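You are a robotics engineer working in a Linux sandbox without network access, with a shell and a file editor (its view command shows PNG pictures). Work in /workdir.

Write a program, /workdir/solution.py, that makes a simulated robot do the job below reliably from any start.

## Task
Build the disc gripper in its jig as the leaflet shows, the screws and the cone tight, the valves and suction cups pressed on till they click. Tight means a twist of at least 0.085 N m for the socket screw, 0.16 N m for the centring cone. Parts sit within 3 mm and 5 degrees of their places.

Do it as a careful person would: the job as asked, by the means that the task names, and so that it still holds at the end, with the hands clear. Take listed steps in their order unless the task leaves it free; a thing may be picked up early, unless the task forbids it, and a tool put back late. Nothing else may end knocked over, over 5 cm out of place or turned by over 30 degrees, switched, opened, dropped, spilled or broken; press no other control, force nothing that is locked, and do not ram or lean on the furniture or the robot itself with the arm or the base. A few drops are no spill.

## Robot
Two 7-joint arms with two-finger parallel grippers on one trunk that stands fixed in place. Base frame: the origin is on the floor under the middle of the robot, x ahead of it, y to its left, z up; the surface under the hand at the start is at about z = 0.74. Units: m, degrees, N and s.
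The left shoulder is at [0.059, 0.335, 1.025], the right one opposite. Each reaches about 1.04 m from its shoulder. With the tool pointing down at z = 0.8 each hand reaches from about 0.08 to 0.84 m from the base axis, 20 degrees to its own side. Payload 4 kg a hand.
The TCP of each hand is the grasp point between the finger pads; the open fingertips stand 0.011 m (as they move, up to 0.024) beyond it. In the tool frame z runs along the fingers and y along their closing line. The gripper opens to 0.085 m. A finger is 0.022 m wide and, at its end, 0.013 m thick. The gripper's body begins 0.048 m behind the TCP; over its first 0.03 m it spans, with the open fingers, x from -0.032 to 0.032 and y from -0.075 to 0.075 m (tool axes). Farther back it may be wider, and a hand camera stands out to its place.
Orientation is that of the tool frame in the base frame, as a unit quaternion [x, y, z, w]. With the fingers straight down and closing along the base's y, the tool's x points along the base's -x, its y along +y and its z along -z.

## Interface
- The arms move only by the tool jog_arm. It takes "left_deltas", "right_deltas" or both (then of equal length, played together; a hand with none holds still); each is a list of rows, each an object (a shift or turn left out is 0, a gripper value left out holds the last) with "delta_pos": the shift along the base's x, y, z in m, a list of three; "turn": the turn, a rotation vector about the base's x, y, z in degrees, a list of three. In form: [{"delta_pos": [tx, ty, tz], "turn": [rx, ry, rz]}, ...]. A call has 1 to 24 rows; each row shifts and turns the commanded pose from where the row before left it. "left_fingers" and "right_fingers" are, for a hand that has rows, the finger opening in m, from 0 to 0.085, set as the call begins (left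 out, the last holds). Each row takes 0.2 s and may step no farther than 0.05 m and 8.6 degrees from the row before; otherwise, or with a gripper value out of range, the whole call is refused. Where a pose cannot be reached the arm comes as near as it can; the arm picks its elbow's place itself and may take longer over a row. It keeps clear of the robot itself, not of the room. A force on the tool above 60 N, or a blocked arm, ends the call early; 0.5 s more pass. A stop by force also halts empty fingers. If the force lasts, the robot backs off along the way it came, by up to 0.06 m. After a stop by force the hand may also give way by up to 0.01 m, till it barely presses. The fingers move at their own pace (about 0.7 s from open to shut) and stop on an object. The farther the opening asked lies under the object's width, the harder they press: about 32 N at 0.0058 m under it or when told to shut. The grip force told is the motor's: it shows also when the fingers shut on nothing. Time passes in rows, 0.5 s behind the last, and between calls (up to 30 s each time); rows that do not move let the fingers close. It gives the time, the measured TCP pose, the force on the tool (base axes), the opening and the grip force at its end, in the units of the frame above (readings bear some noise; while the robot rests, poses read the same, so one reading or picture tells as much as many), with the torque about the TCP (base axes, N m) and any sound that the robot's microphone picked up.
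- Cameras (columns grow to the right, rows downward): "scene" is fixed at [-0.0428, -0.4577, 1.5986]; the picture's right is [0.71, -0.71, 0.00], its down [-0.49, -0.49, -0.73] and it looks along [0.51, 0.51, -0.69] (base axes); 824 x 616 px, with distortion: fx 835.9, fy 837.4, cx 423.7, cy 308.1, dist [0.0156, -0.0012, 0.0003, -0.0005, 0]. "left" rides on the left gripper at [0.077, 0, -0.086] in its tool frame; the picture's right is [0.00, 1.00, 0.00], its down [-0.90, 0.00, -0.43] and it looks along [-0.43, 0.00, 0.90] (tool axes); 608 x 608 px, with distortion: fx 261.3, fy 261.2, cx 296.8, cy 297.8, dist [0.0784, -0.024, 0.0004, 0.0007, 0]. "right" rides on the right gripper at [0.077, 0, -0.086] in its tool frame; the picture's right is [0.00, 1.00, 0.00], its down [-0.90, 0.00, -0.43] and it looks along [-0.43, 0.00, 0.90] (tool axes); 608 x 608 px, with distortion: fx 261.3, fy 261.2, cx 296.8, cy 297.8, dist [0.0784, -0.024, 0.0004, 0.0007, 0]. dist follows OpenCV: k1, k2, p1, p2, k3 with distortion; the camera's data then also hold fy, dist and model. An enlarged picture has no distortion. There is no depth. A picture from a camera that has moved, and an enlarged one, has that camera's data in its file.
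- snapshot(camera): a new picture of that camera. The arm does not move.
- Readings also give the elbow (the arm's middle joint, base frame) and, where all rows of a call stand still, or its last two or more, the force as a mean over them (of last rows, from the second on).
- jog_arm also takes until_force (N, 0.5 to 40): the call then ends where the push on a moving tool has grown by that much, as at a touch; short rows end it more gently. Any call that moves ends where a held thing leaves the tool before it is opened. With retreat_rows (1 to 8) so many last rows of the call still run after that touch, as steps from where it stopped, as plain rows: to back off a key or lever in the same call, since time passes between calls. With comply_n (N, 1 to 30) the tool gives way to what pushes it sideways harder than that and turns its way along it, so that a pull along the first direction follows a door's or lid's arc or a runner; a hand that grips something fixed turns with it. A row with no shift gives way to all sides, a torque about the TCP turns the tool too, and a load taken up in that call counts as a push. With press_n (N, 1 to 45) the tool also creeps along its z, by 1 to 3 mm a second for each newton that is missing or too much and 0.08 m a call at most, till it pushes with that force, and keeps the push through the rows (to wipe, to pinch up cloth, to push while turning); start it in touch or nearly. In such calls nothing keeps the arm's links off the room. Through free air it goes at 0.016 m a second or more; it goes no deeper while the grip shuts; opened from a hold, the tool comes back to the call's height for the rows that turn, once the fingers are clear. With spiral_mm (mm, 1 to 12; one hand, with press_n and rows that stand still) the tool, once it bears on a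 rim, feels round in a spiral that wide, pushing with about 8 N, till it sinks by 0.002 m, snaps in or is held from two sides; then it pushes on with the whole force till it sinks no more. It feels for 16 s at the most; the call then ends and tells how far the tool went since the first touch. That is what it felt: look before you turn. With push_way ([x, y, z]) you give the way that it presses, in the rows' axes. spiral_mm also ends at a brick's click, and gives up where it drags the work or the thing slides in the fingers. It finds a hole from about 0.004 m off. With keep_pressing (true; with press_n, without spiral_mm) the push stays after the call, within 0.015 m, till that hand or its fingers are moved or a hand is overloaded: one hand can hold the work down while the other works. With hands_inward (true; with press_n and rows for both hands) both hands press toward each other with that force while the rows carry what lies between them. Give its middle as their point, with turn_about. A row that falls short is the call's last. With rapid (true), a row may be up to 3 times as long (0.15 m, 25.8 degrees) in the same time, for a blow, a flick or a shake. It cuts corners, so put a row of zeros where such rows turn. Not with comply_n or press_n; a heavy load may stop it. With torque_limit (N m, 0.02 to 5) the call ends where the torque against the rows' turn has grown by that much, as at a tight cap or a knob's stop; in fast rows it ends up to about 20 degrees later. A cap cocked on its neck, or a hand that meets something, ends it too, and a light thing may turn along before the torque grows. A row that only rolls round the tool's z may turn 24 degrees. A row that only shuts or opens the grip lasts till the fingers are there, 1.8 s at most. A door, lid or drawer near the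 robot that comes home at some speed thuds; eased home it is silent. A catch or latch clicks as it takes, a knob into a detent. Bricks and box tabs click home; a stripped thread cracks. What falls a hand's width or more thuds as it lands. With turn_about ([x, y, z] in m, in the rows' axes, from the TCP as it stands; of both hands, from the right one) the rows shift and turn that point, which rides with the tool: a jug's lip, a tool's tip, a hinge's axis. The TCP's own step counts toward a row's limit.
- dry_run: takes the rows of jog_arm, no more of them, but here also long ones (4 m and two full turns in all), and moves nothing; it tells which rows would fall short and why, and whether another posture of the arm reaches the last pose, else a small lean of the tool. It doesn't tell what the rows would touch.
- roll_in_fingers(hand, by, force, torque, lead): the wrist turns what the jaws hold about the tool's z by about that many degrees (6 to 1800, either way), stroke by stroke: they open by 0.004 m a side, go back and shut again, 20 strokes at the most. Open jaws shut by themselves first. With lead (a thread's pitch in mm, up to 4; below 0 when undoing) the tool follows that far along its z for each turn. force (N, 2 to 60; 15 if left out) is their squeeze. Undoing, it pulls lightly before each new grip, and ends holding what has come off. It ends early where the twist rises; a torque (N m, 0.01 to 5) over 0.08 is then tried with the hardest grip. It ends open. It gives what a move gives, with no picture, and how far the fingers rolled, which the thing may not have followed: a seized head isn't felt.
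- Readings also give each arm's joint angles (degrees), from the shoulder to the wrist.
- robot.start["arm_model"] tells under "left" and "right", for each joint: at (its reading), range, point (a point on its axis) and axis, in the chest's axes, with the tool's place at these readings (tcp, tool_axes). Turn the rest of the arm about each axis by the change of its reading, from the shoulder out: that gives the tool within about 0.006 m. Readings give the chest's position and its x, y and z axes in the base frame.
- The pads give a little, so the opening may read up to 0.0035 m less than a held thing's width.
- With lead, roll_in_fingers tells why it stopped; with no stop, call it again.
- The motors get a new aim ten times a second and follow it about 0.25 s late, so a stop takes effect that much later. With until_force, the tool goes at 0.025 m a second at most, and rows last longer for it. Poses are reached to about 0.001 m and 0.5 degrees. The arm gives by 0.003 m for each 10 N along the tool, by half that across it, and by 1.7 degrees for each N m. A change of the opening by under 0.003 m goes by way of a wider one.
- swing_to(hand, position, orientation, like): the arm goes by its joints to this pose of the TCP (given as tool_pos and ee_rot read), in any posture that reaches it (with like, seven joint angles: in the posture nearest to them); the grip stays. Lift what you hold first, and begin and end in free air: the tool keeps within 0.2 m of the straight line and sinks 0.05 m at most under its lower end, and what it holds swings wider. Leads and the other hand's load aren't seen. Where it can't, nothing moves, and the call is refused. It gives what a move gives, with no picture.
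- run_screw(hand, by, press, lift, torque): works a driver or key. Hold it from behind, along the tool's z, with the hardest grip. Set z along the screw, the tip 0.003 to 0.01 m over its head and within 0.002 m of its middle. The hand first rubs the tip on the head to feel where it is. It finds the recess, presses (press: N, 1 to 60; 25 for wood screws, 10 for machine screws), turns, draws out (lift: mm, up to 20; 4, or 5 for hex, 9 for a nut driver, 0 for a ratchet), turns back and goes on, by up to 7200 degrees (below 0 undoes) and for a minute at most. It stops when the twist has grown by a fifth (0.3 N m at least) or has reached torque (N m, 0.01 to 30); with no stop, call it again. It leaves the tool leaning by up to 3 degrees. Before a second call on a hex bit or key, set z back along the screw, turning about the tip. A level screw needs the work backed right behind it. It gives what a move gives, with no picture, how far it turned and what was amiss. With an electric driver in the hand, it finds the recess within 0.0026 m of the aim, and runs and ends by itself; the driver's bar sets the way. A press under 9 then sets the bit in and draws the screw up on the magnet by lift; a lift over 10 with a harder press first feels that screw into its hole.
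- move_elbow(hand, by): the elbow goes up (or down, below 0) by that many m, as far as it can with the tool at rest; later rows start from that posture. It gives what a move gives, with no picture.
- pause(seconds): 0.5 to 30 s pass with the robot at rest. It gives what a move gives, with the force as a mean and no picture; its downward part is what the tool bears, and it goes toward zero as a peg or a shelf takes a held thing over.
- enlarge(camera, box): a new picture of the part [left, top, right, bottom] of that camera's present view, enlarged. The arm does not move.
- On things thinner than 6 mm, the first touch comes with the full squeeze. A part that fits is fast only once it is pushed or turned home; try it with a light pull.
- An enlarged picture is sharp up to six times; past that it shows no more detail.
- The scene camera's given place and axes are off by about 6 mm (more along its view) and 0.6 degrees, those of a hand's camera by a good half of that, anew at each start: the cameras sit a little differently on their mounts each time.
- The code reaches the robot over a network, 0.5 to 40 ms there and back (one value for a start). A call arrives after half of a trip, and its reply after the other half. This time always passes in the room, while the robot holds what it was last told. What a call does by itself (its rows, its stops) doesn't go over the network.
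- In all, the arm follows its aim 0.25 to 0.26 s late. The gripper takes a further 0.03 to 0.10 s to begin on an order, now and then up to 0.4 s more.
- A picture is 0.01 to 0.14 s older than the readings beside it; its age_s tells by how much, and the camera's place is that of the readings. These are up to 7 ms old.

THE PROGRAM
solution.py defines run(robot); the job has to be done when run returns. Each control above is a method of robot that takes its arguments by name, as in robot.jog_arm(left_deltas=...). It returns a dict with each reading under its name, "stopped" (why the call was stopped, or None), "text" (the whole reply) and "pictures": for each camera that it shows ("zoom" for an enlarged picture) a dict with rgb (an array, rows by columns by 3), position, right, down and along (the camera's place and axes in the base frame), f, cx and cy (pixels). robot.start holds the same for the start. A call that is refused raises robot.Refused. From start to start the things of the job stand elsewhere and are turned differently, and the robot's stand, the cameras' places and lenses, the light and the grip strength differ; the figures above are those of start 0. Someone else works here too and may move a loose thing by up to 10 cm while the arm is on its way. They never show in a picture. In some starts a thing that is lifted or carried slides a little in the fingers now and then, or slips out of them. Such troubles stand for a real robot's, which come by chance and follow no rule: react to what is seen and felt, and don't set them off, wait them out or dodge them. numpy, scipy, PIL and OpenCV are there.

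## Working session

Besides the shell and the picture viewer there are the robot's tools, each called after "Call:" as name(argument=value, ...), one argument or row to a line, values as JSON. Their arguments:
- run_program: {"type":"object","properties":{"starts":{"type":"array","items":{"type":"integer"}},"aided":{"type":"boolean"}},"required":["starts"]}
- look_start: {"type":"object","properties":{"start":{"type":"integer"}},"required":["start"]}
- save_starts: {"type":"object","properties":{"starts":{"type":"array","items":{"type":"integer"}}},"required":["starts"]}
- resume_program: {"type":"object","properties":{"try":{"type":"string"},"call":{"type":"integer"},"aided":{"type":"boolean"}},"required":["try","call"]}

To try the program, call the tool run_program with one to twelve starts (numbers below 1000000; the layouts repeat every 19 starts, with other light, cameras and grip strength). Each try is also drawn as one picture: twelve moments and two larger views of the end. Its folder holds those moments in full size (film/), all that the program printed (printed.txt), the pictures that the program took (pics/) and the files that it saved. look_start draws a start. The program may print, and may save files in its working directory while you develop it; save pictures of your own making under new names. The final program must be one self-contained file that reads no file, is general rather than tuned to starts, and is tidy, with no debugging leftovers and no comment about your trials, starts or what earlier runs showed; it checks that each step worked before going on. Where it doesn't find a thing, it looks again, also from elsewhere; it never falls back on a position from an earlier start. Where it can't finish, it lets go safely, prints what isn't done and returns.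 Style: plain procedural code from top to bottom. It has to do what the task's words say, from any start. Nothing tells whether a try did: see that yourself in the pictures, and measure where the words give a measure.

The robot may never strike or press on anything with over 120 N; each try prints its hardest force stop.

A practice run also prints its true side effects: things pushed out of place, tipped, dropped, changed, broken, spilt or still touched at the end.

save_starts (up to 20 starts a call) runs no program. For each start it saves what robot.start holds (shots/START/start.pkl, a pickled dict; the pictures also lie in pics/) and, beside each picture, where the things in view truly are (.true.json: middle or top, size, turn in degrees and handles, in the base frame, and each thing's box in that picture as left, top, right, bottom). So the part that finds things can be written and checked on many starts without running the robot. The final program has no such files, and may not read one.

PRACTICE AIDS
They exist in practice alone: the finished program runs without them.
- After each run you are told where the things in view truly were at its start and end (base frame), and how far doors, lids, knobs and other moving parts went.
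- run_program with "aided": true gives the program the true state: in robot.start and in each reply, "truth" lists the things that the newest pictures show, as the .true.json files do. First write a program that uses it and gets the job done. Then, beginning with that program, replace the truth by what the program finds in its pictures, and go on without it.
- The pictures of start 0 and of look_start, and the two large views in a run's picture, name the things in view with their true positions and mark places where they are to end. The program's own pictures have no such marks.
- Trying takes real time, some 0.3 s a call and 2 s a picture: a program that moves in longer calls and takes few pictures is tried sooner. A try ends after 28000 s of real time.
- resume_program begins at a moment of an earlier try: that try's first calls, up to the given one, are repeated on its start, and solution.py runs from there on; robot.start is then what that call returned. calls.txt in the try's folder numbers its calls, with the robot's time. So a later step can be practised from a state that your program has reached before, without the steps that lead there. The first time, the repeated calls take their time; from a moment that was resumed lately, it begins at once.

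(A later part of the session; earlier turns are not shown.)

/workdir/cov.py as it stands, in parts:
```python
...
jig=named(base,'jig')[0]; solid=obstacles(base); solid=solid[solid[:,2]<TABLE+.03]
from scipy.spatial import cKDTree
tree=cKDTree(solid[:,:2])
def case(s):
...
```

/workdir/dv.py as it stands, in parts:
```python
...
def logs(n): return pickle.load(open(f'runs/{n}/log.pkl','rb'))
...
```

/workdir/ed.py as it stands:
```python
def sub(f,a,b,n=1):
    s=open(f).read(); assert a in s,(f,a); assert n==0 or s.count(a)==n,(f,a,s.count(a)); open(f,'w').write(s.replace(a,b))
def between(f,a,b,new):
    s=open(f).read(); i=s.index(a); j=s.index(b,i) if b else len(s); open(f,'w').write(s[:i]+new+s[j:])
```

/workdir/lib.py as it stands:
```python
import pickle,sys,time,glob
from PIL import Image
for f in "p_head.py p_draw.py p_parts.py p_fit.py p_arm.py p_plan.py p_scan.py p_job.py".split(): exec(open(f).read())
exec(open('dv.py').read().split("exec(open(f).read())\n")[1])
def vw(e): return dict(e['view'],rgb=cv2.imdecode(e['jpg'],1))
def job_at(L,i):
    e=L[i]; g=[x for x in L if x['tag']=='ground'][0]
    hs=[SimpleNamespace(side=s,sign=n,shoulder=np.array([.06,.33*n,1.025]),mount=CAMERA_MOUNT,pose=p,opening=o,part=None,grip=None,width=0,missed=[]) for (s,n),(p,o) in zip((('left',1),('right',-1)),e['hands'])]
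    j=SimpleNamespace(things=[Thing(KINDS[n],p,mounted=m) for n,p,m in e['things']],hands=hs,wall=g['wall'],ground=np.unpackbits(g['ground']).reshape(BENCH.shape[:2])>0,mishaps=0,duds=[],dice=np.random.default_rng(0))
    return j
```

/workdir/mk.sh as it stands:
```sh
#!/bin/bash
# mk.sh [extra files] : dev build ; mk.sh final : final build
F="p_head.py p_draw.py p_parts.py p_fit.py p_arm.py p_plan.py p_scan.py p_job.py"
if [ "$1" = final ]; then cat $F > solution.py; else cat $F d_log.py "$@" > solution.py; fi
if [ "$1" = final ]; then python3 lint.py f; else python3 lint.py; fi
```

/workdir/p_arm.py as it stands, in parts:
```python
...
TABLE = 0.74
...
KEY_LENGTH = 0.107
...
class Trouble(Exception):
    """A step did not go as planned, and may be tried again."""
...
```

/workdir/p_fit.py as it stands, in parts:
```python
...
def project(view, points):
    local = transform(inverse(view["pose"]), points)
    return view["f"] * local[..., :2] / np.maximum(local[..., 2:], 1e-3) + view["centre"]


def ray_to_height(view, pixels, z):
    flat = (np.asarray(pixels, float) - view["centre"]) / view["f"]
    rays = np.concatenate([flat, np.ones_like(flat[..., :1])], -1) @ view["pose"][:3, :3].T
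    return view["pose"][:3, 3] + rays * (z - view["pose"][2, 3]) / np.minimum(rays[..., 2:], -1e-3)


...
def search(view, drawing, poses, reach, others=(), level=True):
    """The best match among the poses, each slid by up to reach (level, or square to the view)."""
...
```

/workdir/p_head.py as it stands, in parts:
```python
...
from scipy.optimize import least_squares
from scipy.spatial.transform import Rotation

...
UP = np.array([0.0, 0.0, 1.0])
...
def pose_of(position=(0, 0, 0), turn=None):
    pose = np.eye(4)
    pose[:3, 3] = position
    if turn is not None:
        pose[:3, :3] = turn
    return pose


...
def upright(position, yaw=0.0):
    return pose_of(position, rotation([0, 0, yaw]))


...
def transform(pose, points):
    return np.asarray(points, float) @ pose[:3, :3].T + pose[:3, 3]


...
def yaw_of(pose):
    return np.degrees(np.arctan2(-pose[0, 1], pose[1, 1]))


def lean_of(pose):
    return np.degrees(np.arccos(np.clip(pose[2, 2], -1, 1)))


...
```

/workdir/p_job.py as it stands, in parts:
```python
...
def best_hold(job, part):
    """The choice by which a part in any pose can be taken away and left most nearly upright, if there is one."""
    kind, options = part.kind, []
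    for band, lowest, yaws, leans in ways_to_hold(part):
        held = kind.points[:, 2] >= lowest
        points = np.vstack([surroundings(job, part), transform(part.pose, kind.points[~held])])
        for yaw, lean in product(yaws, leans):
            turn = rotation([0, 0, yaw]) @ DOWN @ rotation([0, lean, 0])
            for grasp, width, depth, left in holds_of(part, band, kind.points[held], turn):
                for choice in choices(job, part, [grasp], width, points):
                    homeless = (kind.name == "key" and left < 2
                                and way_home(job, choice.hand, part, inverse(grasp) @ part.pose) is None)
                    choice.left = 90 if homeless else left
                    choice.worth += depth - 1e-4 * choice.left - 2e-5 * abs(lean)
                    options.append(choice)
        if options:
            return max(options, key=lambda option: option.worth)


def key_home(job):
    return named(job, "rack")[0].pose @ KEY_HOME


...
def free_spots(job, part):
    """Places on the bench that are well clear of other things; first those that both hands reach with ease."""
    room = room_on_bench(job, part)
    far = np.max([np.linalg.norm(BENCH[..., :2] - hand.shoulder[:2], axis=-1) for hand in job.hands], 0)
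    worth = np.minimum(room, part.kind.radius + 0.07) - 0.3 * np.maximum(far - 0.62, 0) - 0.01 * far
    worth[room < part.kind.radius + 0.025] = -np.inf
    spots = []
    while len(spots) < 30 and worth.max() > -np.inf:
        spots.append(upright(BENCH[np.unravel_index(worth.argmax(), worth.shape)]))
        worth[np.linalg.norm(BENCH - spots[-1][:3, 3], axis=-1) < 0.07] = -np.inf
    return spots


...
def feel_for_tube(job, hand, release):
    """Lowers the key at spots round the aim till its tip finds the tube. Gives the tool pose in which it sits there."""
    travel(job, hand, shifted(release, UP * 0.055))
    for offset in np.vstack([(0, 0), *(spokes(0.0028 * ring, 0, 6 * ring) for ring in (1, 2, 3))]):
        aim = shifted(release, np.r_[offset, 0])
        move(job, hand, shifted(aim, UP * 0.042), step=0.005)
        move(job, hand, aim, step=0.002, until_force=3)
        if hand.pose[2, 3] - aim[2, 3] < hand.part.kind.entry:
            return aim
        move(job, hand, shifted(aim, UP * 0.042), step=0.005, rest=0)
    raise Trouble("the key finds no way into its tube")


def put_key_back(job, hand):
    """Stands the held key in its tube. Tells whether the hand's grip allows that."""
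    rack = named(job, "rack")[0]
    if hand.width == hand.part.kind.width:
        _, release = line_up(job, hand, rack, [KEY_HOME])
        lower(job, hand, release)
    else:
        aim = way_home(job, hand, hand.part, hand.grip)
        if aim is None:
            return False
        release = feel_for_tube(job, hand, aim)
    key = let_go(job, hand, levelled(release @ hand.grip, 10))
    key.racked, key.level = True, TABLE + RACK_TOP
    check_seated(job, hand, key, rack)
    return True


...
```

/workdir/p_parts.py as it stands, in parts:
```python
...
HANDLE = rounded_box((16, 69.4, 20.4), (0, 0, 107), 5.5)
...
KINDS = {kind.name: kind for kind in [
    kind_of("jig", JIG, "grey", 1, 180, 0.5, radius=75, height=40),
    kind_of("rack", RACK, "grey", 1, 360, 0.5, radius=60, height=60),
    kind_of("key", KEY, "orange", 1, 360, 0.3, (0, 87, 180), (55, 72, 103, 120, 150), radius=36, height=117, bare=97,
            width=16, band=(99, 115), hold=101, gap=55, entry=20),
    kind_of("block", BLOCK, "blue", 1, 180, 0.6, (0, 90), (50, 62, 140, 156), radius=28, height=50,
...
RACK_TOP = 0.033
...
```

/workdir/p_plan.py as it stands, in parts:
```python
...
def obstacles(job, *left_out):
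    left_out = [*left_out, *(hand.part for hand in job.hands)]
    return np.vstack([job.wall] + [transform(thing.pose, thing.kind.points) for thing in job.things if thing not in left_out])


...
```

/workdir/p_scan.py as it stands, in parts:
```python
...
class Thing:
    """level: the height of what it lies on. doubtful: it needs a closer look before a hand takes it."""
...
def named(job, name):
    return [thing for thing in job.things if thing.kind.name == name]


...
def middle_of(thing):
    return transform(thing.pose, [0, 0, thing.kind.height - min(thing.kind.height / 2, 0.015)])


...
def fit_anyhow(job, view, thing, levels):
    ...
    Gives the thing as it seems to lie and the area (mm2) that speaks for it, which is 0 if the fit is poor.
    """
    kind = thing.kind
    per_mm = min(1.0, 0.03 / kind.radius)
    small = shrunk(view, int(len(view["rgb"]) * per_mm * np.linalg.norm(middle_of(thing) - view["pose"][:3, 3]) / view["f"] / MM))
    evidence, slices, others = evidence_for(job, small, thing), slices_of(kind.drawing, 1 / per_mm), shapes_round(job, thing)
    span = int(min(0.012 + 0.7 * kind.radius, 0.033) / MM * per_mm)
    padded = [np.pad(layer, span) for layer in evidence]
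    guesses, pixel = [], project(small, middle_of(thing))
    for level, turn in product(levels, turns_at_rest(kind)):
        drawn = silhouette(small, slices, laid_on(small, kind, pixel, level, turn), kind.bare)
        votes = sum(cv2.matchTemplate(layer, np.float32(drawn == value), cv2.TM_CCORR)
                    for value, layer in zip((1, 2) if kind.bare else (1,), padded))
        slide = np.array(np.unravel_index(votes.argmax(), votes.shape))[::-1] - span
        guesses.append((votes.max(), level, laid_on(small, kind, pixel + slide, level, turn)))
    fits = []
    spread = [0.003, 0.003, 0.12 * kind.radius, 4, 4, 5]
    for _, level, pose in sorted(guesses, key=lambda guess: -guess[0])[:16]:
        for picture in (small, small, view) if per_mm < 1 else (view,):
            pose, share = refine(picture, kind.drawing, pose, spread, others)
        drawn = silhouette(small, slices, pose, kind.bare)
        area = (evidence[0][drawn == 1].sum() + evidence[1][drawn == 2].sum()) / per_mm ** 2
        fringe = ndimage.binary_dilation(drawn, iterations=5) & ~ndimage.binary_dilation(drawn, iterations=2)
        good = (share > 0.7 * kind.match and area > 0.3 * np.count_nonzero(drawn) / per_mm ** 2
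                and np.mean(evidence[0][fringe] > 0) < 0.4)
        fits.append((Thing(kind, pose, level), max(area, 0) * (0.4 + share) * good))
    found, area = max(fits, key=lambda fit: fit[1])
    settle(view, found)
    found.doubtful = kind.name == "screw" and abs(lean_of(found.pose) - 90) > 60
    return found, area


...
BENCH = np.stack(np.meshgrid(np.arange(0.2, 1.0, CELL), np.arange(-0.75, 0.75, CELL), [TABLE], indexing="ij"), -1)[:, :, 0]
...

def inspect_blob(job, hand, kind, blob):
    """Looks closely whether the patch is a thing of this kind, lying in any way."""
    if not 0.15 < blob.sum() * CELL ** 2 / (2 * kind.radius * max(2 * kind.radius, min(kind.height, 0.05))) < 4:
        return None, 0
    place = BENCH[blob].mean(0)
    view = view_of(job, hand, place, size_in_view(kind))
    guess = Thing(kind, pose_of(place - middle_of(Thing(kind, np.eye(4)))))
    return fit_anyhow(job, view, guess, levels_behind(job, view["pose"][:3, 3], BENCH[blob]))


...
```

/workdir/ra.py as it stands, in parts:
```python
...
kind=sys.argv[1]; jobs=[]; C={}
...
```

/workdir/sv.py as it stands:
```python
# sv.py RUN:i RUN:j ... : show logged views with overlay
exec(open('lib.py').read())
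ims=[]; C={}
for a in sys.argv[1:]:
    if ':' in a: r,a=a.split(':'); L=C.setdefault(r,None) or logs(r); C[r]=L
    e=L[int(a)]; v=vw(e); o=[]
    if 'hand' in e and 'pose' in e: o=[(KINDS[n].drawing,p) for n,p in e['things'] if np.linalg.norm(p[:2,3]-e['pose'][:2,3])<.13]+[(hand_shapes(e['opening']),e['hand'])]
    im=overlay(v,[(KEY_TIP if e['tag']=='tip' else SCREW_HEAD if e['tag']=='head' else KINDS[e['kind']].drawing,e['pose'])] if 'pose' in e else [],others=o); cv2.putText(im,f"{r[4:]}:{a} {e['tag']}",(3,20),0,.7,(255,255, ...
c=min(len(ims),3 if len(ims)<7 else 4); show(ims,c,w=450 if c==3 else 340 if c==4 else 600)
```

```bash
cd /workdir && python3 sv.py 034_start1:27 29 33 35 45 57 034_start0:27 29 30 33 034_start3:26 28
```

```text
(no output)
```

View /tmp/a.png

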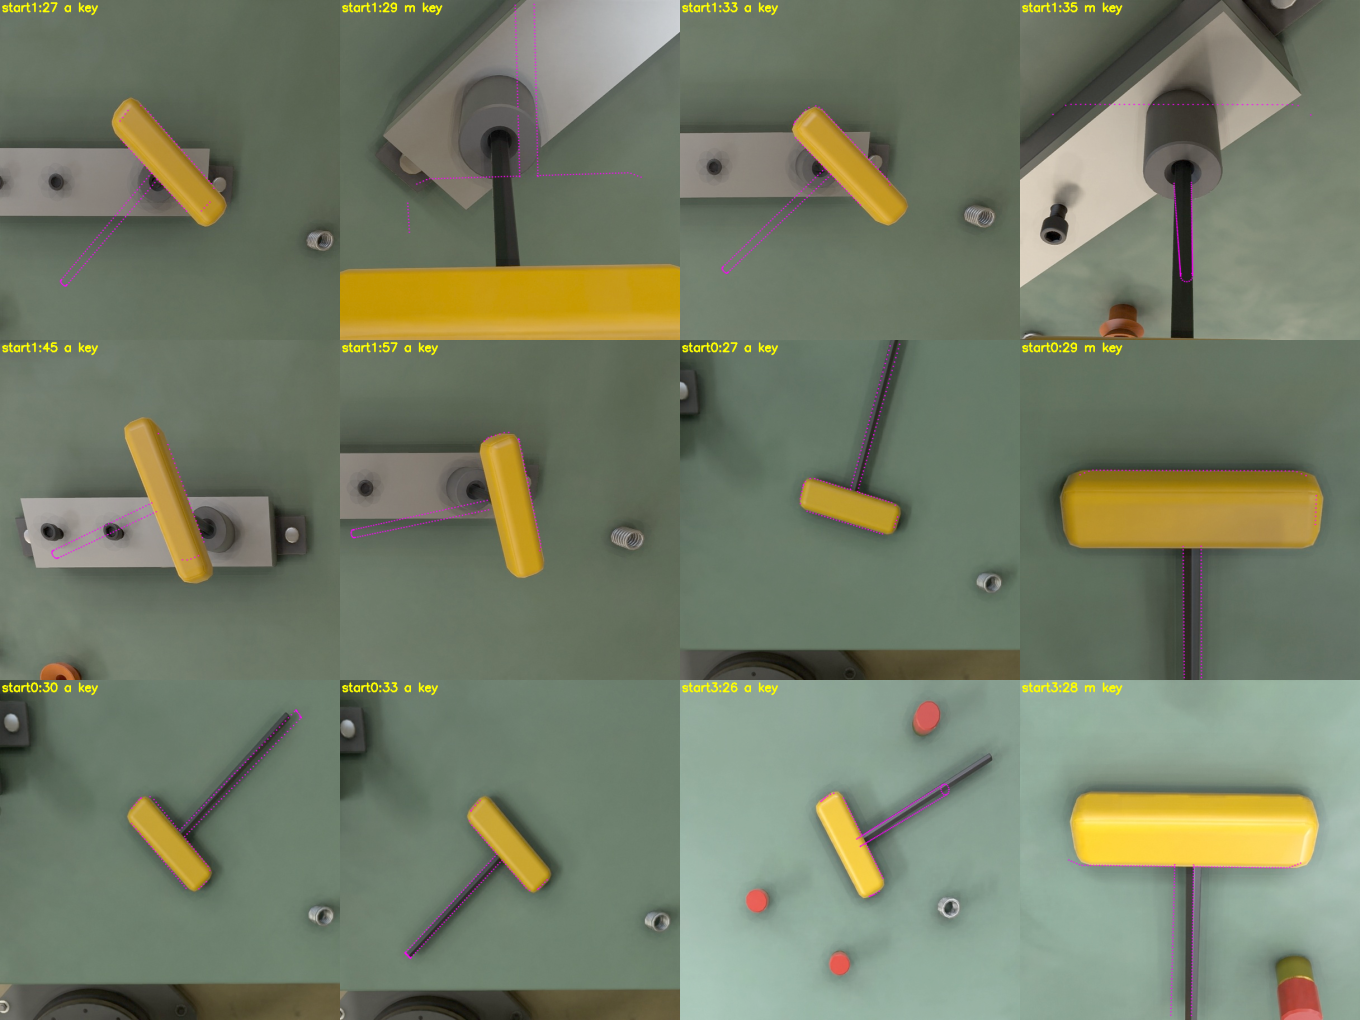

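```bash
cd /workdir && sed -n 270,286p p_job.py && python3 - <<'E'
from ed import *
sub('p_head.py','from scipy.spatial.transform','from scipy.spatial import cKDTree\nfrom scipy.spatial.transform')
sub('p_scan.py','''    guesses, pixel = [], project(small, middle_of(thing))
''','''    guesses, pixel, props = [], project(small, middle_of(thing)), cKDTree(obstacles(job, thing))

    def is_stable(pose):
        propped = props.query(transform(pose, kind.points[kind.points[:, 2] > -1]))[0].min() < 0.01
        return kind.name != "key" or propped or min(abs(lean_of(pose) - rest) for rest in kind.rests) < 8

''')
sub('p_scan.py','kind.points[kind.points[:, 2] > -1]','kind.points')
sub('p_scan.py','''    for _, level, pose in sorted(guesses, key=lambda guess: -guess[0])[:16]:
''','''    for _, level, pose in sorted(guesses, key=lambda guess: (not is_stable(guess[2]), -guess[0]))[:16]:
''')
sub('p_scan.py','''                and np.mean(evidence[0][fringe] > 0) < 0.4)''','''                and np.mean(evidence[0][fringe] > 0) < 0.4 and is_stable(pose))''')
sub('p_scan.py','''def inspect_blob(job, hand, kind, blob):''','''def key_in_tube(job, view, place):
    """The key, if the handle that hides this place of the bench stands over the tube, however it is turned."""
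    home = key_home(job)[:3, 3]
    tip = ray_to_height(view, project(view, place), home[2] + KEY_LENGTH) - UP * KEY_LENGTH
    if np.linalg.norm(tip - home) < 0.025:
        pose = search(view, [HANDLE], [upright(tip, yaw) for yaw in range(0, 180, 3)], 0.006)
        pose, share = refine(view, [HANDLE], pose, [0.003, 0.003, 1e-5, 0.01, 0.01, 3])
        if share > 0.5:
            return Thing(KINDS["key"], pose, TABLE + RACK_TOP, racked=True)


def inspect_blob(job, hand, kind, blob):''')
sub('p_scan.py','''    guess = Thing(kind, pose_of(place - middle_of(Thing(kind, np.eye(4)))))
''','''    if kind.name == "key" and (key := key_in_tube(job, view, place)):
        return key, np.inf
    guess = Thing(kind, pose_of(place - middle_of(Thing(kind, np.eye(4)))))
''')
sub('p_job.py','''    raise Trouble("the key finds no way into its tube")
''','')
sub('p_job.py','''        if aim is None:
            return False
        release = feel_for_tube(job, hand, aim)
''','''        release = None if aim is None else feel_for_tube(job, hand, aim)
        if release is None:
            return False
''')
sub('p_job.py','''- 0.3 * np.maximum(far - 0.62, 0) - 0.01 * far
''','''- 0.3 * np.maximum(far - 0.62, 0) - 0.01 * far
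    worth -= 0.15 * np.maximum(0.45 - BENCH[..., 0], 0)
''')
sub('p_job.py','''first those that both hands reach with ease."""''','''first those in easy reach and far from its edge."""''')
E
cat > /tmp/t4.py <<'E'
exec(open('lib.py').read())
L=logs('034_start1'); _r=refine
def refine(*a,**k):
    r=_r(*a,**k); print('   share',round(r[1],2),end=' '); return r
for i in range(27,58,3):
    e=L[i]; j=job_at(L,i); k=key_in_tube(j,vw(e),middle_of(Thing(KINDS['key'],e['guess']))); print(i,k and ((k.pose[:3,3]-key_home(j)[:3,3])*1e3).round(1),k and round(yaw_of(k.pose)))
E
python3 /tmp/t4.py; python3 ra.py key 033_start0 033_start4 033_start6 034_start0 034_start3 032
```

```text
    part, hand.part = hand.part, None
    part.pose = pose
    set_fingers(job, hand, max(hand.opening, open_width(hand.width, 0.008)))
    move(job, hand, backed_off(hand.pose), step=0.015)
    return part


def check_seated(job, hand, part, support):
    """Makes sure that a part that was let go stands where it was put, if need be by a look from elsewhere."""
    place, slack = part.pose, {"key": 0.009, "screw": 0.003}.get(part.kind.name, 0.004)
    for attempt in range(3):
        if attempt:
            yaw = tool_yaw(hand, hand.pose) - np.sign(wrist_roll(hand, hand.pose)) * 50
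            travel(job, hand, drawn_in(hand, tool_pose(hand.pose[:3, 3] + UP * 0.015, yaw), np.inf))
            seat = inverse(support.pose) @ place
            measure(job, hand, support)
            part.pose = place = support.pose @ seat
   share 0.62 27 [ 3.6 -2.9  0. ] 137
   share 0.72 30 [ 4.9 -3.8  0. ] 136
   share 0.65 33 [ 4.  -3.5  0. ] 137
   share 0.99 36 [3.1 3.3 0. ] 147
   share 0.91 39 [3.4 3.1 0. ] 149
   share 0.84 42 [3.2 4.8 0. ] 151
   share 0.96 45 [ 5.3 -0.4  0. ] 107
   share 0.78 48 [-3.5  2.7  0. ] 123
   share 0.84 51 [ 3.9  1.1 -0. ] 113
   share 0.76 54 [ 3.5 -0.3  0. ] 114
   share 0.72 57 [-4.9 -0.7  0. ] 110
18
```

View /tmp/a.png

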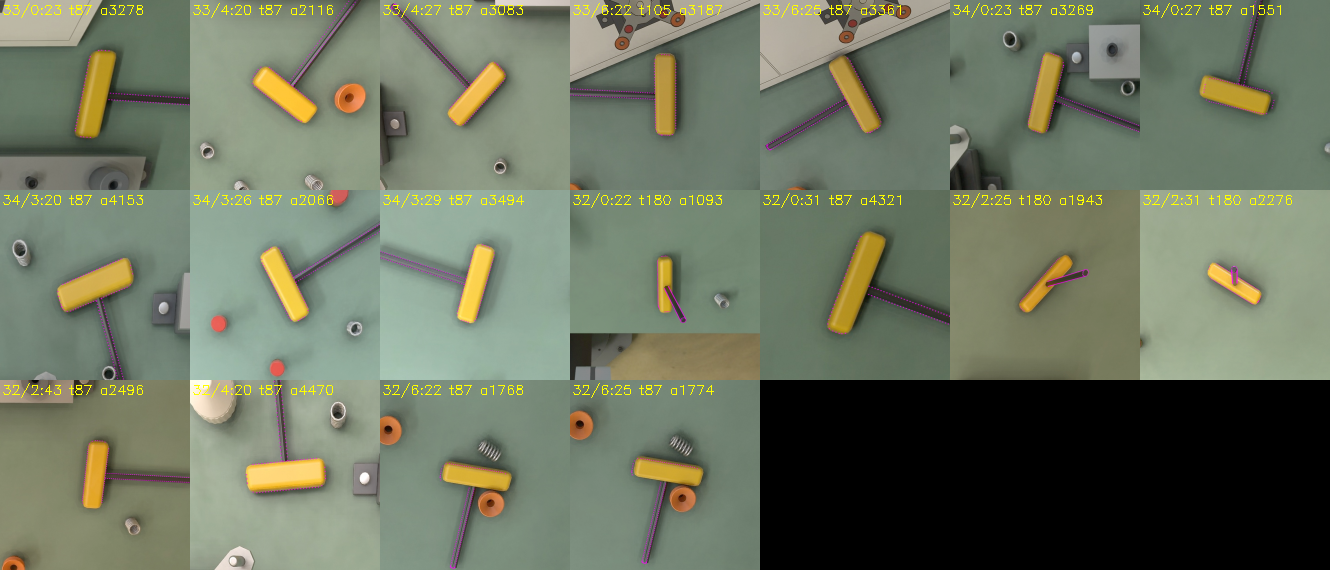

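```bash
cd /workdir && python3 - <<'E'
from ed import *
sub('p_scan.py','''if kind.name == "key" and (key :=''','''if kind.name == "key" and named(job, "rack") and (key :=''')
E
sed -n '/^def feel_for_tube/,/^def release_on_bench/p' p_job.py; ./mk.sh; mkdir -p bak8; cp p_*.py bak8/
```

```text
def feel_for_tube(job, hand, release):
    """Lowers the key at spots round the aim till its tip finds the tube. Gives the tool pose in which it sits there."""
    travel(job, hand, shifted(release, UP * 0.055))
    for offset in np.vstack([(0, 0), *(spokes(0.0028 * ring, 0, 6 * ring) for ring in (1, 2, 3))]):
        aim = shifted(release, np.r_[offset, 0])
        move(job, hand, shifted(aim, UP * 0.042), step=0.005)
        move(job, hand, aim, step=0.002, until_force=3)
        if hand.pose[2, 3] - aim[2, 3] < hand.part.kind.entry:
            return aim
        move(job, hand, shifted(aim, UP * 0.042), step=0.005, rest=0)


def put_key_back(job, hand):
    """Stands the held key in its tube. Tells whether the hand's grip allows that."""
    rack = named(job, "rack")[0]
    if hand.width == hand.part.kind.width:
        _, release = line_up(job, hand, rack, [KEY_HOME])
        lower(job, hand, release)
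    else:
        aim = way_home(job, hand, hand.part, hand.grip)
        release = None if aim is None else feel_for_tube(job, hand, aim)
        if release is None:
            return False
    key = let_go(job, hand, levelled(release @ hand.grip, 10))
    key.racked, key.level = True, TABLE + RACK_TOP
    check_seated(job, hand, key, rack)
    return True


def release_on_bench(job, hand):
build ok
```

Call:
run_program(
  starts=[69,70,71,72,73,74],
)

```text
start 69: the program ran to its end; ended at 1567 s after 577 calls; force stops 0; side effects: none; picture: runs/035_start69/film.png
truly, at the start (base frame, m): wrist block middle [0.581, 0.166, 0.765], turned -4.0 degrees; cross plate middle [0.711, 0.418, 0.759], turned 88.0 degrees; coil spring middle [0.557, -0.293, 0.751], turned -178.0 degrees; coil spring middle [0.523, -0.042, 0.751], turned -100.0 degrees; coil spring middle [0.432, -0.25, 0.751], turned -104.0 degrees; coil spring middle [0.553, -0.395, 0.751], turned 111.0 degrees; socket screw middle [0.688, -0.17, 0.775], turned -90.0 degrees; socket screw middle [0.688, -0.21, 0.775], turned -90.0 degrees; centring cone middle [0.518, 0.398, 0.764], turned 176.0 degrees; red air valve middle [0.687, 0.285, 0.752], turned 31.0 degrees; red air valve middle [0.691, 0.039, 0.752], turned -104.0 degrees; red air valve middle [0.495, 0.188, 0.752], turned -127.0 degrees; red air valve middle [0.634, 0.061, 0.752], turned 42.0 degrees; suction cup middle [0.678, 0.102, 0.751], turned 54.0 degrees; suction cup middle [0.459, -0.08, 0.751], turned 59.0 degrees; suction cup middle [0.487, 0.092, 0.751], turned 61.0 degrees
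truly, at the end (base frame, m): wrist block middle [0.568, 0.02, 0.79], turned -90.0 degrees; cross plate middle [0.568, 0.02, 0.822], turned 0.0 degrees; coil spring middle [0.533, -0.149, 0.747], turned 149.0 degrees; coil spring middle [0.515, -0.031, 0.821], turned 156.0 degrees; coil spring middle [0.516, 0.072, 0.821], turned -105.0 degrees; coil spring middle [0.62, 0.072, 0.821], turned 111.0 degrees; socket screw middle [0.568, 0.039, 0.805], turned 68.0 degrees; socket screw middle [0.568, 0.001, 0.805], turned -102.0 degrees; centring cone middle [0.568, 0.02, 0.835], turned 176.0 degrees; red air valve middle [0.536, 0.052, 0.823], turned 3.0 degrees; red air valve middle [0.536, -0.011, 0.823], turned -71.0 degrees; red air valve middle [0.599, -0.012, 0.823], turned -138.0 degrees; red air valve middle [0.6, 0.052, 0.823], turned -127.0 degrees; suction cup middle [0.516, 0.073, 0.844], turned 127.0 degrees; suction cup middle [0.62, 0.072, 0.844], turned 15.0 degrees; suction cup middle [0.62, -0.032, 0.844], turned 60.0 degrees

start 70: the program ran to its end; ended at 803 s after 306 calls; force stops 0; side effects: none; picture: runs/035_start70/film.png
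truly, at the start (base frame, m): wrist block middle [0.647, 0.063, 0.765], turned -29.0 degrees; cross plate middle [0.705, 0.329, 0.759], turned 142.0 degrees; coil spring middle [0.56, -0.285, 0.751], turned 117.0 degrees; coil spring middle [0.669, -0.027, 0.751], turned -102.0 degrees; coil spring middle [0.491, 0.089, 0.751], turned -161.0 degrees; coil spring middle [0.624, -0.383, 0.751], turned 80.0 degrees; socket screw middle [0.688, -0.17, 0.775], turned -90.0 degrees; socket screw middle [0.688, -0.21, 0.775], turned -90.0 degrees; centring cone middle [0.496, -0.099, 0.764], turned -168.0 degrees; red air valve middle [0.416, 0.206, 0.752], turned -108.0 degrees; red air valve middle [0.528, 0.118, 0.752], turned -95.0 degrees; red air valve middle [0.53, 0.267, 0.752], turned 174.0 degrees; red air valve middle [0.457, 0.008, 0.752], turned 84.0 degrees; suction cup middle [0.628, -0.102, 0.751], turned -122.0 degrees; suction cup middle [0.712, -0.091, 0.751], turned 31.0 degrees; suction cup middle [0.505, -0.168, 0.751], turned 45.0 degrees
truly, at the end (base frame, m): wrist block middle [0.568, 0.02, 0.79], turned -91.0 degrees; cross plate middle [0.568, 0.02, 0.822], turned 89.0 degrees; coil spring middle [0.56, -0.285, 0.751], turned 117.0 degrees; coil spring middle [0.669, -0.027, 0.751], turned -102.0 degrees; coil spring middle [0.491, 0.089, 0.751], turned -161.0 degrees; coil spring middle [0.624, -0.383, 0.751], turned 80.0 degrees; socket screw middle [0.568, 0.001, 0.805], turned 59.0 degrees; socket screw middle [0.568, 0.039, 0.805], turned 28.0 degrees; centring cone middle [0.496, -0.099, 0.764], turned -168.0 degrees; red air valve middle [0.416, 0.206, 0.752], turned -108.0 degrees; red air valve middle [0.528, 0.118, 0.752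], turned -95.0 degrees; red air valve middle [0.53, 0.267, 0.752], turned 174.0 degrees; red air valve middle [0.457, 0.008, 0.752], turned 84.0 degrees; suction cup middle [0.628, -0.102, 0.751], turned -122.0 degrees; suction cup middle [0.712, -0.091, 0.751], turned 31.0 degrees; suction cup middle [0.505, -0.168, 0.751], turned 45.0 degrees
Stopped, as a screw has seized before its head is down. Still to do: screw the plate down and put the key back; screw the cone on; press the valves on; set the springs on the posts; press the cups on.

start 71: the program ran to its end; ended at 1815 s after 671 calls; force stops 0; side effects: none; picture: runs/035_start71/film.png
truly, at the start (base frame, m): wrist block middle [0.373, 0.036, 0.765], turned -178.0 degrees; cross plate middle [0.561, 0.185, 0.759], turned -15.0 degrees; coil spring middle [0.414, -0.478, 0.751], turned 75.0 degrees; coil spring middle [0.536, -0.075, 0.751], turned -63.0 degrees; coil spring middle [0.418, -0.388, 0.751], turned -145.0 degrees; coil spring middle [0.474, -0.444, 0.751], turned -32.0 degrees; socket screw middle [0.588, -0.27, 0.775], turned -90.0 degrees; socket screw middle [0.588, -0.31, 0.775], turned -90.0 degrees; centring cone middle [0.39, 0.226, 0.764], turned -78.0 degrees; red air valve middle [0.448, 0.061, 0.752], turned 106.0 degrees; red air valve middle [0.448, 0.226, 0.752], turned 161.0 degrees; red air valve middle [0.534, -0.162, 0.752], turned -29.0 degrees; red air valve middle [0.545, -0.03, 0.752], turned 47.0 degrees; suction cup middle [0.621, -0.106, 0.751], turned -97.0 degrees; suction cup middle [0.601, 0.059, 0.751], turned -102.0 degrees; suction cup middle [0.501, -0.003, 0.751], turned -119.0 degrees
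truly, at the end (base frame, m): wrist block middle [0.468, -0.079, 0.79], turned 90.0 degrees; cross plate middle [0.468, -0.079, 0.822], turned -90.0 degrees; coil spring middle [0.52, -0.131, 0.821], turned 75.0 degrees; coil spring middle [0.416, -0.027, 0.821], turned -4.0 degrees; coil spring middle [0.416, -0.131, 0.821], turned -99.0 degrees; coil spring middle [0.52, -0.027, 0.821], turned 146.0 degrees; socket screw middle [0.468, -0.098, 0.805], turned 177.0 degrees; socket screw middle [0.468, -0.06, 0.805], turned 58.0 degrees; centring cone middle [0.468, -0.079, 0.835], turned -108.0 degrees; red air valve middle [0.436, -0.047, 0.823], turned 135.0 degrees; red air valve middle [0.436, -0.111, 0.823], turned 163.0 degrees; red air valve middle [0.5, -0.111, 0.823], turned -32.0 degrees; red air valve middle [0.5, -0.047, 0.823], turned 39.0 degrees; suction cup middle [0.416, -0.027, 0.844], turned -95.0 degrees; suction cup middle [0.521, -0.027, 0.844], turned -101.0 degrees; suction cup middle [0.416, -0.131, 0.844], turned -135.0 degrees
Trying again, as the spring has slipped from the fingers.
Trying again, as the block does not go in.
Trying again, as the key has shifted in the fingers.
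Trying again, as the spring has slipped from the fingers.

start 72: the program ran to its end; ended at 1803 s after 692 calls; force stops 0; side effects: none; picture: runs/035_start72/film.png
truly, at the start (base frame, m): wrist block middle [0.465, -0.112, 0.765], turned -146.0 degrees; cross plate middle [0.51, 0.237, 0.759], turned 58.0 degrees; coil spring middle [0.444, -0.298, 0.751], turned 110.0 degrees; coil spring middle [0.705, -0.211, 0.751], turned 41.0 degrees; coil spring middle [0.417, -0.213, 0.751], turned 151.0 degrees; coil spring middle [0.541, -0.462, 0.751], turned 148.0 degrees; socket screw middle [0.638, -0.22, 0.775], turned -90.0 degrees; socket screw middle [0.638, -0.26, 0.775], turned -90.0 degrees; centring cone middle [0.696, 0.048, 0.764], turned 7.0 degrees; red air valve middle [0.411, 0.106, 0.752], turned -153.0 degrees; red air valve middle [0.365, 0.272, 0.752], turned 6.0 degrees; red air valve middle [0.399, 0.389, 0.752], turned 51.0 degrees; red air valve middle [0.44, -0.033, 0.752], turned 10.0 degrees; suction cup middle [0.556, -0.234, 0.751], turned -26.0 degrees; suction cup middle [0.587, -0.163, 0.751], turned -156.0 degrees; suction cup middle [0.56, -0.417, 0.751], turned -17.0 degrees
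truly, at the end (base frame, m): wrist block middle [0.518, -0.03, 0.79], turned -90.0 degrees; cross plate middle [0.518, -0.03, 0.822], turned -1.0 degrees; coil spring middle [0.57, -0.082, 0.821], turned 77.0 degrees; coil spring middle [0.466, -0.081, 0.821], turned 24.0 degrees; coil spring middle [0.466, 0.023, 0.821], turned 172.0 degrees; coil spring middle [0.571, 0.022, 0.821], turned -125.0 degrees; socket screw middle [0.518, -0.011, 0.805], turned 36.0 degrees; socket screw middle [0.518, -0.049, 0.805], turned -112.0 degrees; centring cone middle [0.518, -0.03, 0.835], turned -113.0 degrees; red air valve middle [0.55, 0.002, 0.823], turned -36.0 degrees; red air valve middle [0.486, -0.061, 0.823], turned 1.0 degrees; red air valve middle [0.486, 0.003, 0.823], turned 8.0 degrees; red air valve middle [0.549, -0.062, 0.823], turned -34.0 degrees; suction cup middle [0.465, -0.081, 0.844], turned -27.0 degrees; suction cup middle [0.571, 0.022, 0.844], turned -79.0 degrees; suction cup middle [0.57, -0.082, 0.844], turned -19.0 degrees
Trying again, as the key needs a fresh grip.
Trying again, as the key has shifted in the fingers.
Trying again, as the key has shifted in the fingers.
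Trying again, as the key has shifted in the fingers.
Trying again, as the key has shifted in the fingers.
Trying again, as the key needs a fresh grip.
Trying again, as the valve has shifted in the fingers.
Trying again, as the spring has slipped from the fingers.
Trying again, as the right arm was stopped: stopped in row 2 (right hand): the held thing left the tool; the commanded pose is now the measured one.

start 73: the program ran to its end; ended at 1978 s after 739 calls; force stops 0; side effects: none; picture: runs/035_start73/film.png
truly, at the start (base frame, m): wrist block middle [0.629, 0.179, 0.765], turned -174.0 degrees; cross plate middle [0.78, 0.321, 0.759], turned -85.0 degrees; coil spring middle [0.657, 0.123, 0.751], turned -124.0 degrees; coil spring middle [0.717, -0.071, 0.751], turned 53.0 degrees; coil spring middle [0.786, -0.041, 0.751], turned 56.0 degrees; coil spring middle [0.593, -0.26, 0.751], turned 166.0 degrees; socket screw middle [0.738, -0.17, 0.775], turned -90.0 degrees; socket screw middle [0.738, -0.21, 0.775], turned -90.0 degrees; centring cone middle [0.642, 0.282, 0.764], turned -11.0 degrees; red air valve middle [0.52, 0.522, 0.752], turned 158.0 degrees; red air valve middle [0.65, 0.44, 0.752], turned 155.0 degrees; red air valve middle [0.717, 0.062, 0.752], turned -82.0 degrees; red air valve middle [0.604, 0.401, 0.752], turned -154.0 degrees; suction cup middle [0.729, 0.186, 0.751], turned -20.0 degrees; suction cup middle [0.667, 0.078, 0.751], turned 110.0 degrees; suction cup middle [0.602, -0.111, 0.751], turned 95.0 degrees
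truly, at the end (base frame, m): wrist block middle [0.618, 0.02, 0.79], turned -90.0 degrees; cross plate middle [0.618, 0.02, 0.822], turned -180.0 degrees; coil spring middle [0.671, 0.072, 0.821], turned -146.0 degrees; coil spring middle [0.566, 0.072, 0.821], turned 52.0 degrees; coil spring middle [0.566, -0.032, 0.821], turned 98.0 degrees; coil spring middle [0.67, -0.032, 0.821], turned 169.0 degrees; socket screw middle [0.618, 0.039, 0.805], turned 72.0 degrees; socket screw middle [0.618, 0.001, 0.805], turned -155.0 degrees; centring cone middle [0.618, 0.02, 0.835], turned -2.0 degrees; red air valve middle [0.65, 0.052, 0.823], turned -173.0 degrees; red air valve middle [0.586, 0.052, 0.823], turned 109.0 degrees; red air valve middle [0.65, -0.012, 0.823], turned -114.0 degrees; red air valve middle [0.586, -0.012, 0.823], turned -83.0 degrees; suction cup middle [0.566, -0.032, 0.844], turned -22.0 degrees; suction cup middle [0.67, 0.072, 0.844], turned 91.0 degrees; suction cup middle [0.566, 0.072, 0.844], turned 95.0 degrees
Trying again, as the key has shifted in the fingers.
Trying again, as the key has shifted in the fingers.
Trying again, as the key has shifted in the fingers.
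Trying again, as the key has shifted in the fingers.
Trying again, as the key needs a fresh grip.
Trying again, as the cone has slipped from the fingers.
Trying again, as the valve has slipped from the fingers.

start 74: the program ran to its end; ended at 2241 s after 831 calls; force stops 0; side effects: none; picture: runs/035_start74/film.png
truly, at the start (base frame, m): wrist block middle [0.392, 0.156, 0.765], turned -16.0 degrees; cross plate middle [0.536, 0.246, 0.759], turned -173.0 degrees; coil spring middle [0.402, 0.063, 0.751], turned -14.0 degrees; coil spring middle [0.469, -0.281, 0.751], turned 125.0 degrees; coil spring middle [0.471, -0.125, 0.751], turned 175.0 degrees; coil spring middle [0.585, -0.116, 0.751], turned 178.0 degrees; socket screw middle [0.638, -0.17, 0.775], turned -90.0 degrees; socket screw middle [0.638, -0.21, 0.775], turned -90.0 degrees; centring cone middle [0.481, 0.432, 0.764], turned 179.0 degrees; red air valve middle [0.636, 0.39, 0.752], turned -124.0 degrees; red air valve middle [0.563, 0.096, 0.752], turned 44.0 degrees; red air valve middle [0.612, 0.0, 0.752], turned -135.0 degrees; red air valve middle [0.642, 0.151, 0.752], turned 22.0 degrees; suction cup middle [0.5, 0.122, 0.751], turned -11.0 degrees; suction cup middle [0.418, -0.257, 0.751], turned 171.0 degrees; suction cup middle [0.467, -0.08, 0.751], turned 152.0 degrees
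truly, at the end (base frame, m): wrist block middle [0.518, 0.02, 0.79], turned -91.0 degrees; cross plate middle [0.518, 0.02, 0.822], turned 179.0 degrees; coil spring middle [0.466, -0.031, 0.821], turned -57.0 degrees; coil spring middle [0.467, 0.073, 0.821], turned 126.0 degrees; coil spring middle [0.571, 0.071, 0.821], turned 133.0 degrees; coil spring middle [0.569, -0.034, 0.821], turned -161.0 degrees; socket screw middle [0.518, 0.039, 0.805], turned -120.0 degrees; socket screw middle [0.518, 0.001, 0.805], turned -115.0 degrees; centring cone middle [0.518, 0.02, 0.835], turned 55.0 degrees; red air valve middle [0.487, 0.052, 0.823], turned -3.0 degrees; red air valve middle [0.551, 0.051, 0.823], turned 29.0 degrees; red air valve middle [0.55, -0.012, 0.823], turned 180.0 degrees; red air valve middle [0.486, -0.011, 0.823], turned 22.0 degrees; suction cup middle [0.467, 0.073, 0.844], turned 60.0 degrees; suction cup middle [0.57, -0.033, 0.844], turned 172.0 degrees; suction cup middle [0.465, -0.032, 0.844], turned -89.0 degrees
Trying again, as the key has shifted in the fingers.
Trying again, as the key has shifted in the fingers.
Trying again, as the key needs a fresh grip.
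Trying again, as the key has shifted in the fingers.
Trying again, as the key has shifted in the fingers.
Trying again, as the key needs a fresh grip.
Trying again, as the cone has slipped from the fingers.
Trying again, as the spring has shifted in the fingers.
Trying again, as the cup does not click home.
Trying again, as the cup does not click home.
```

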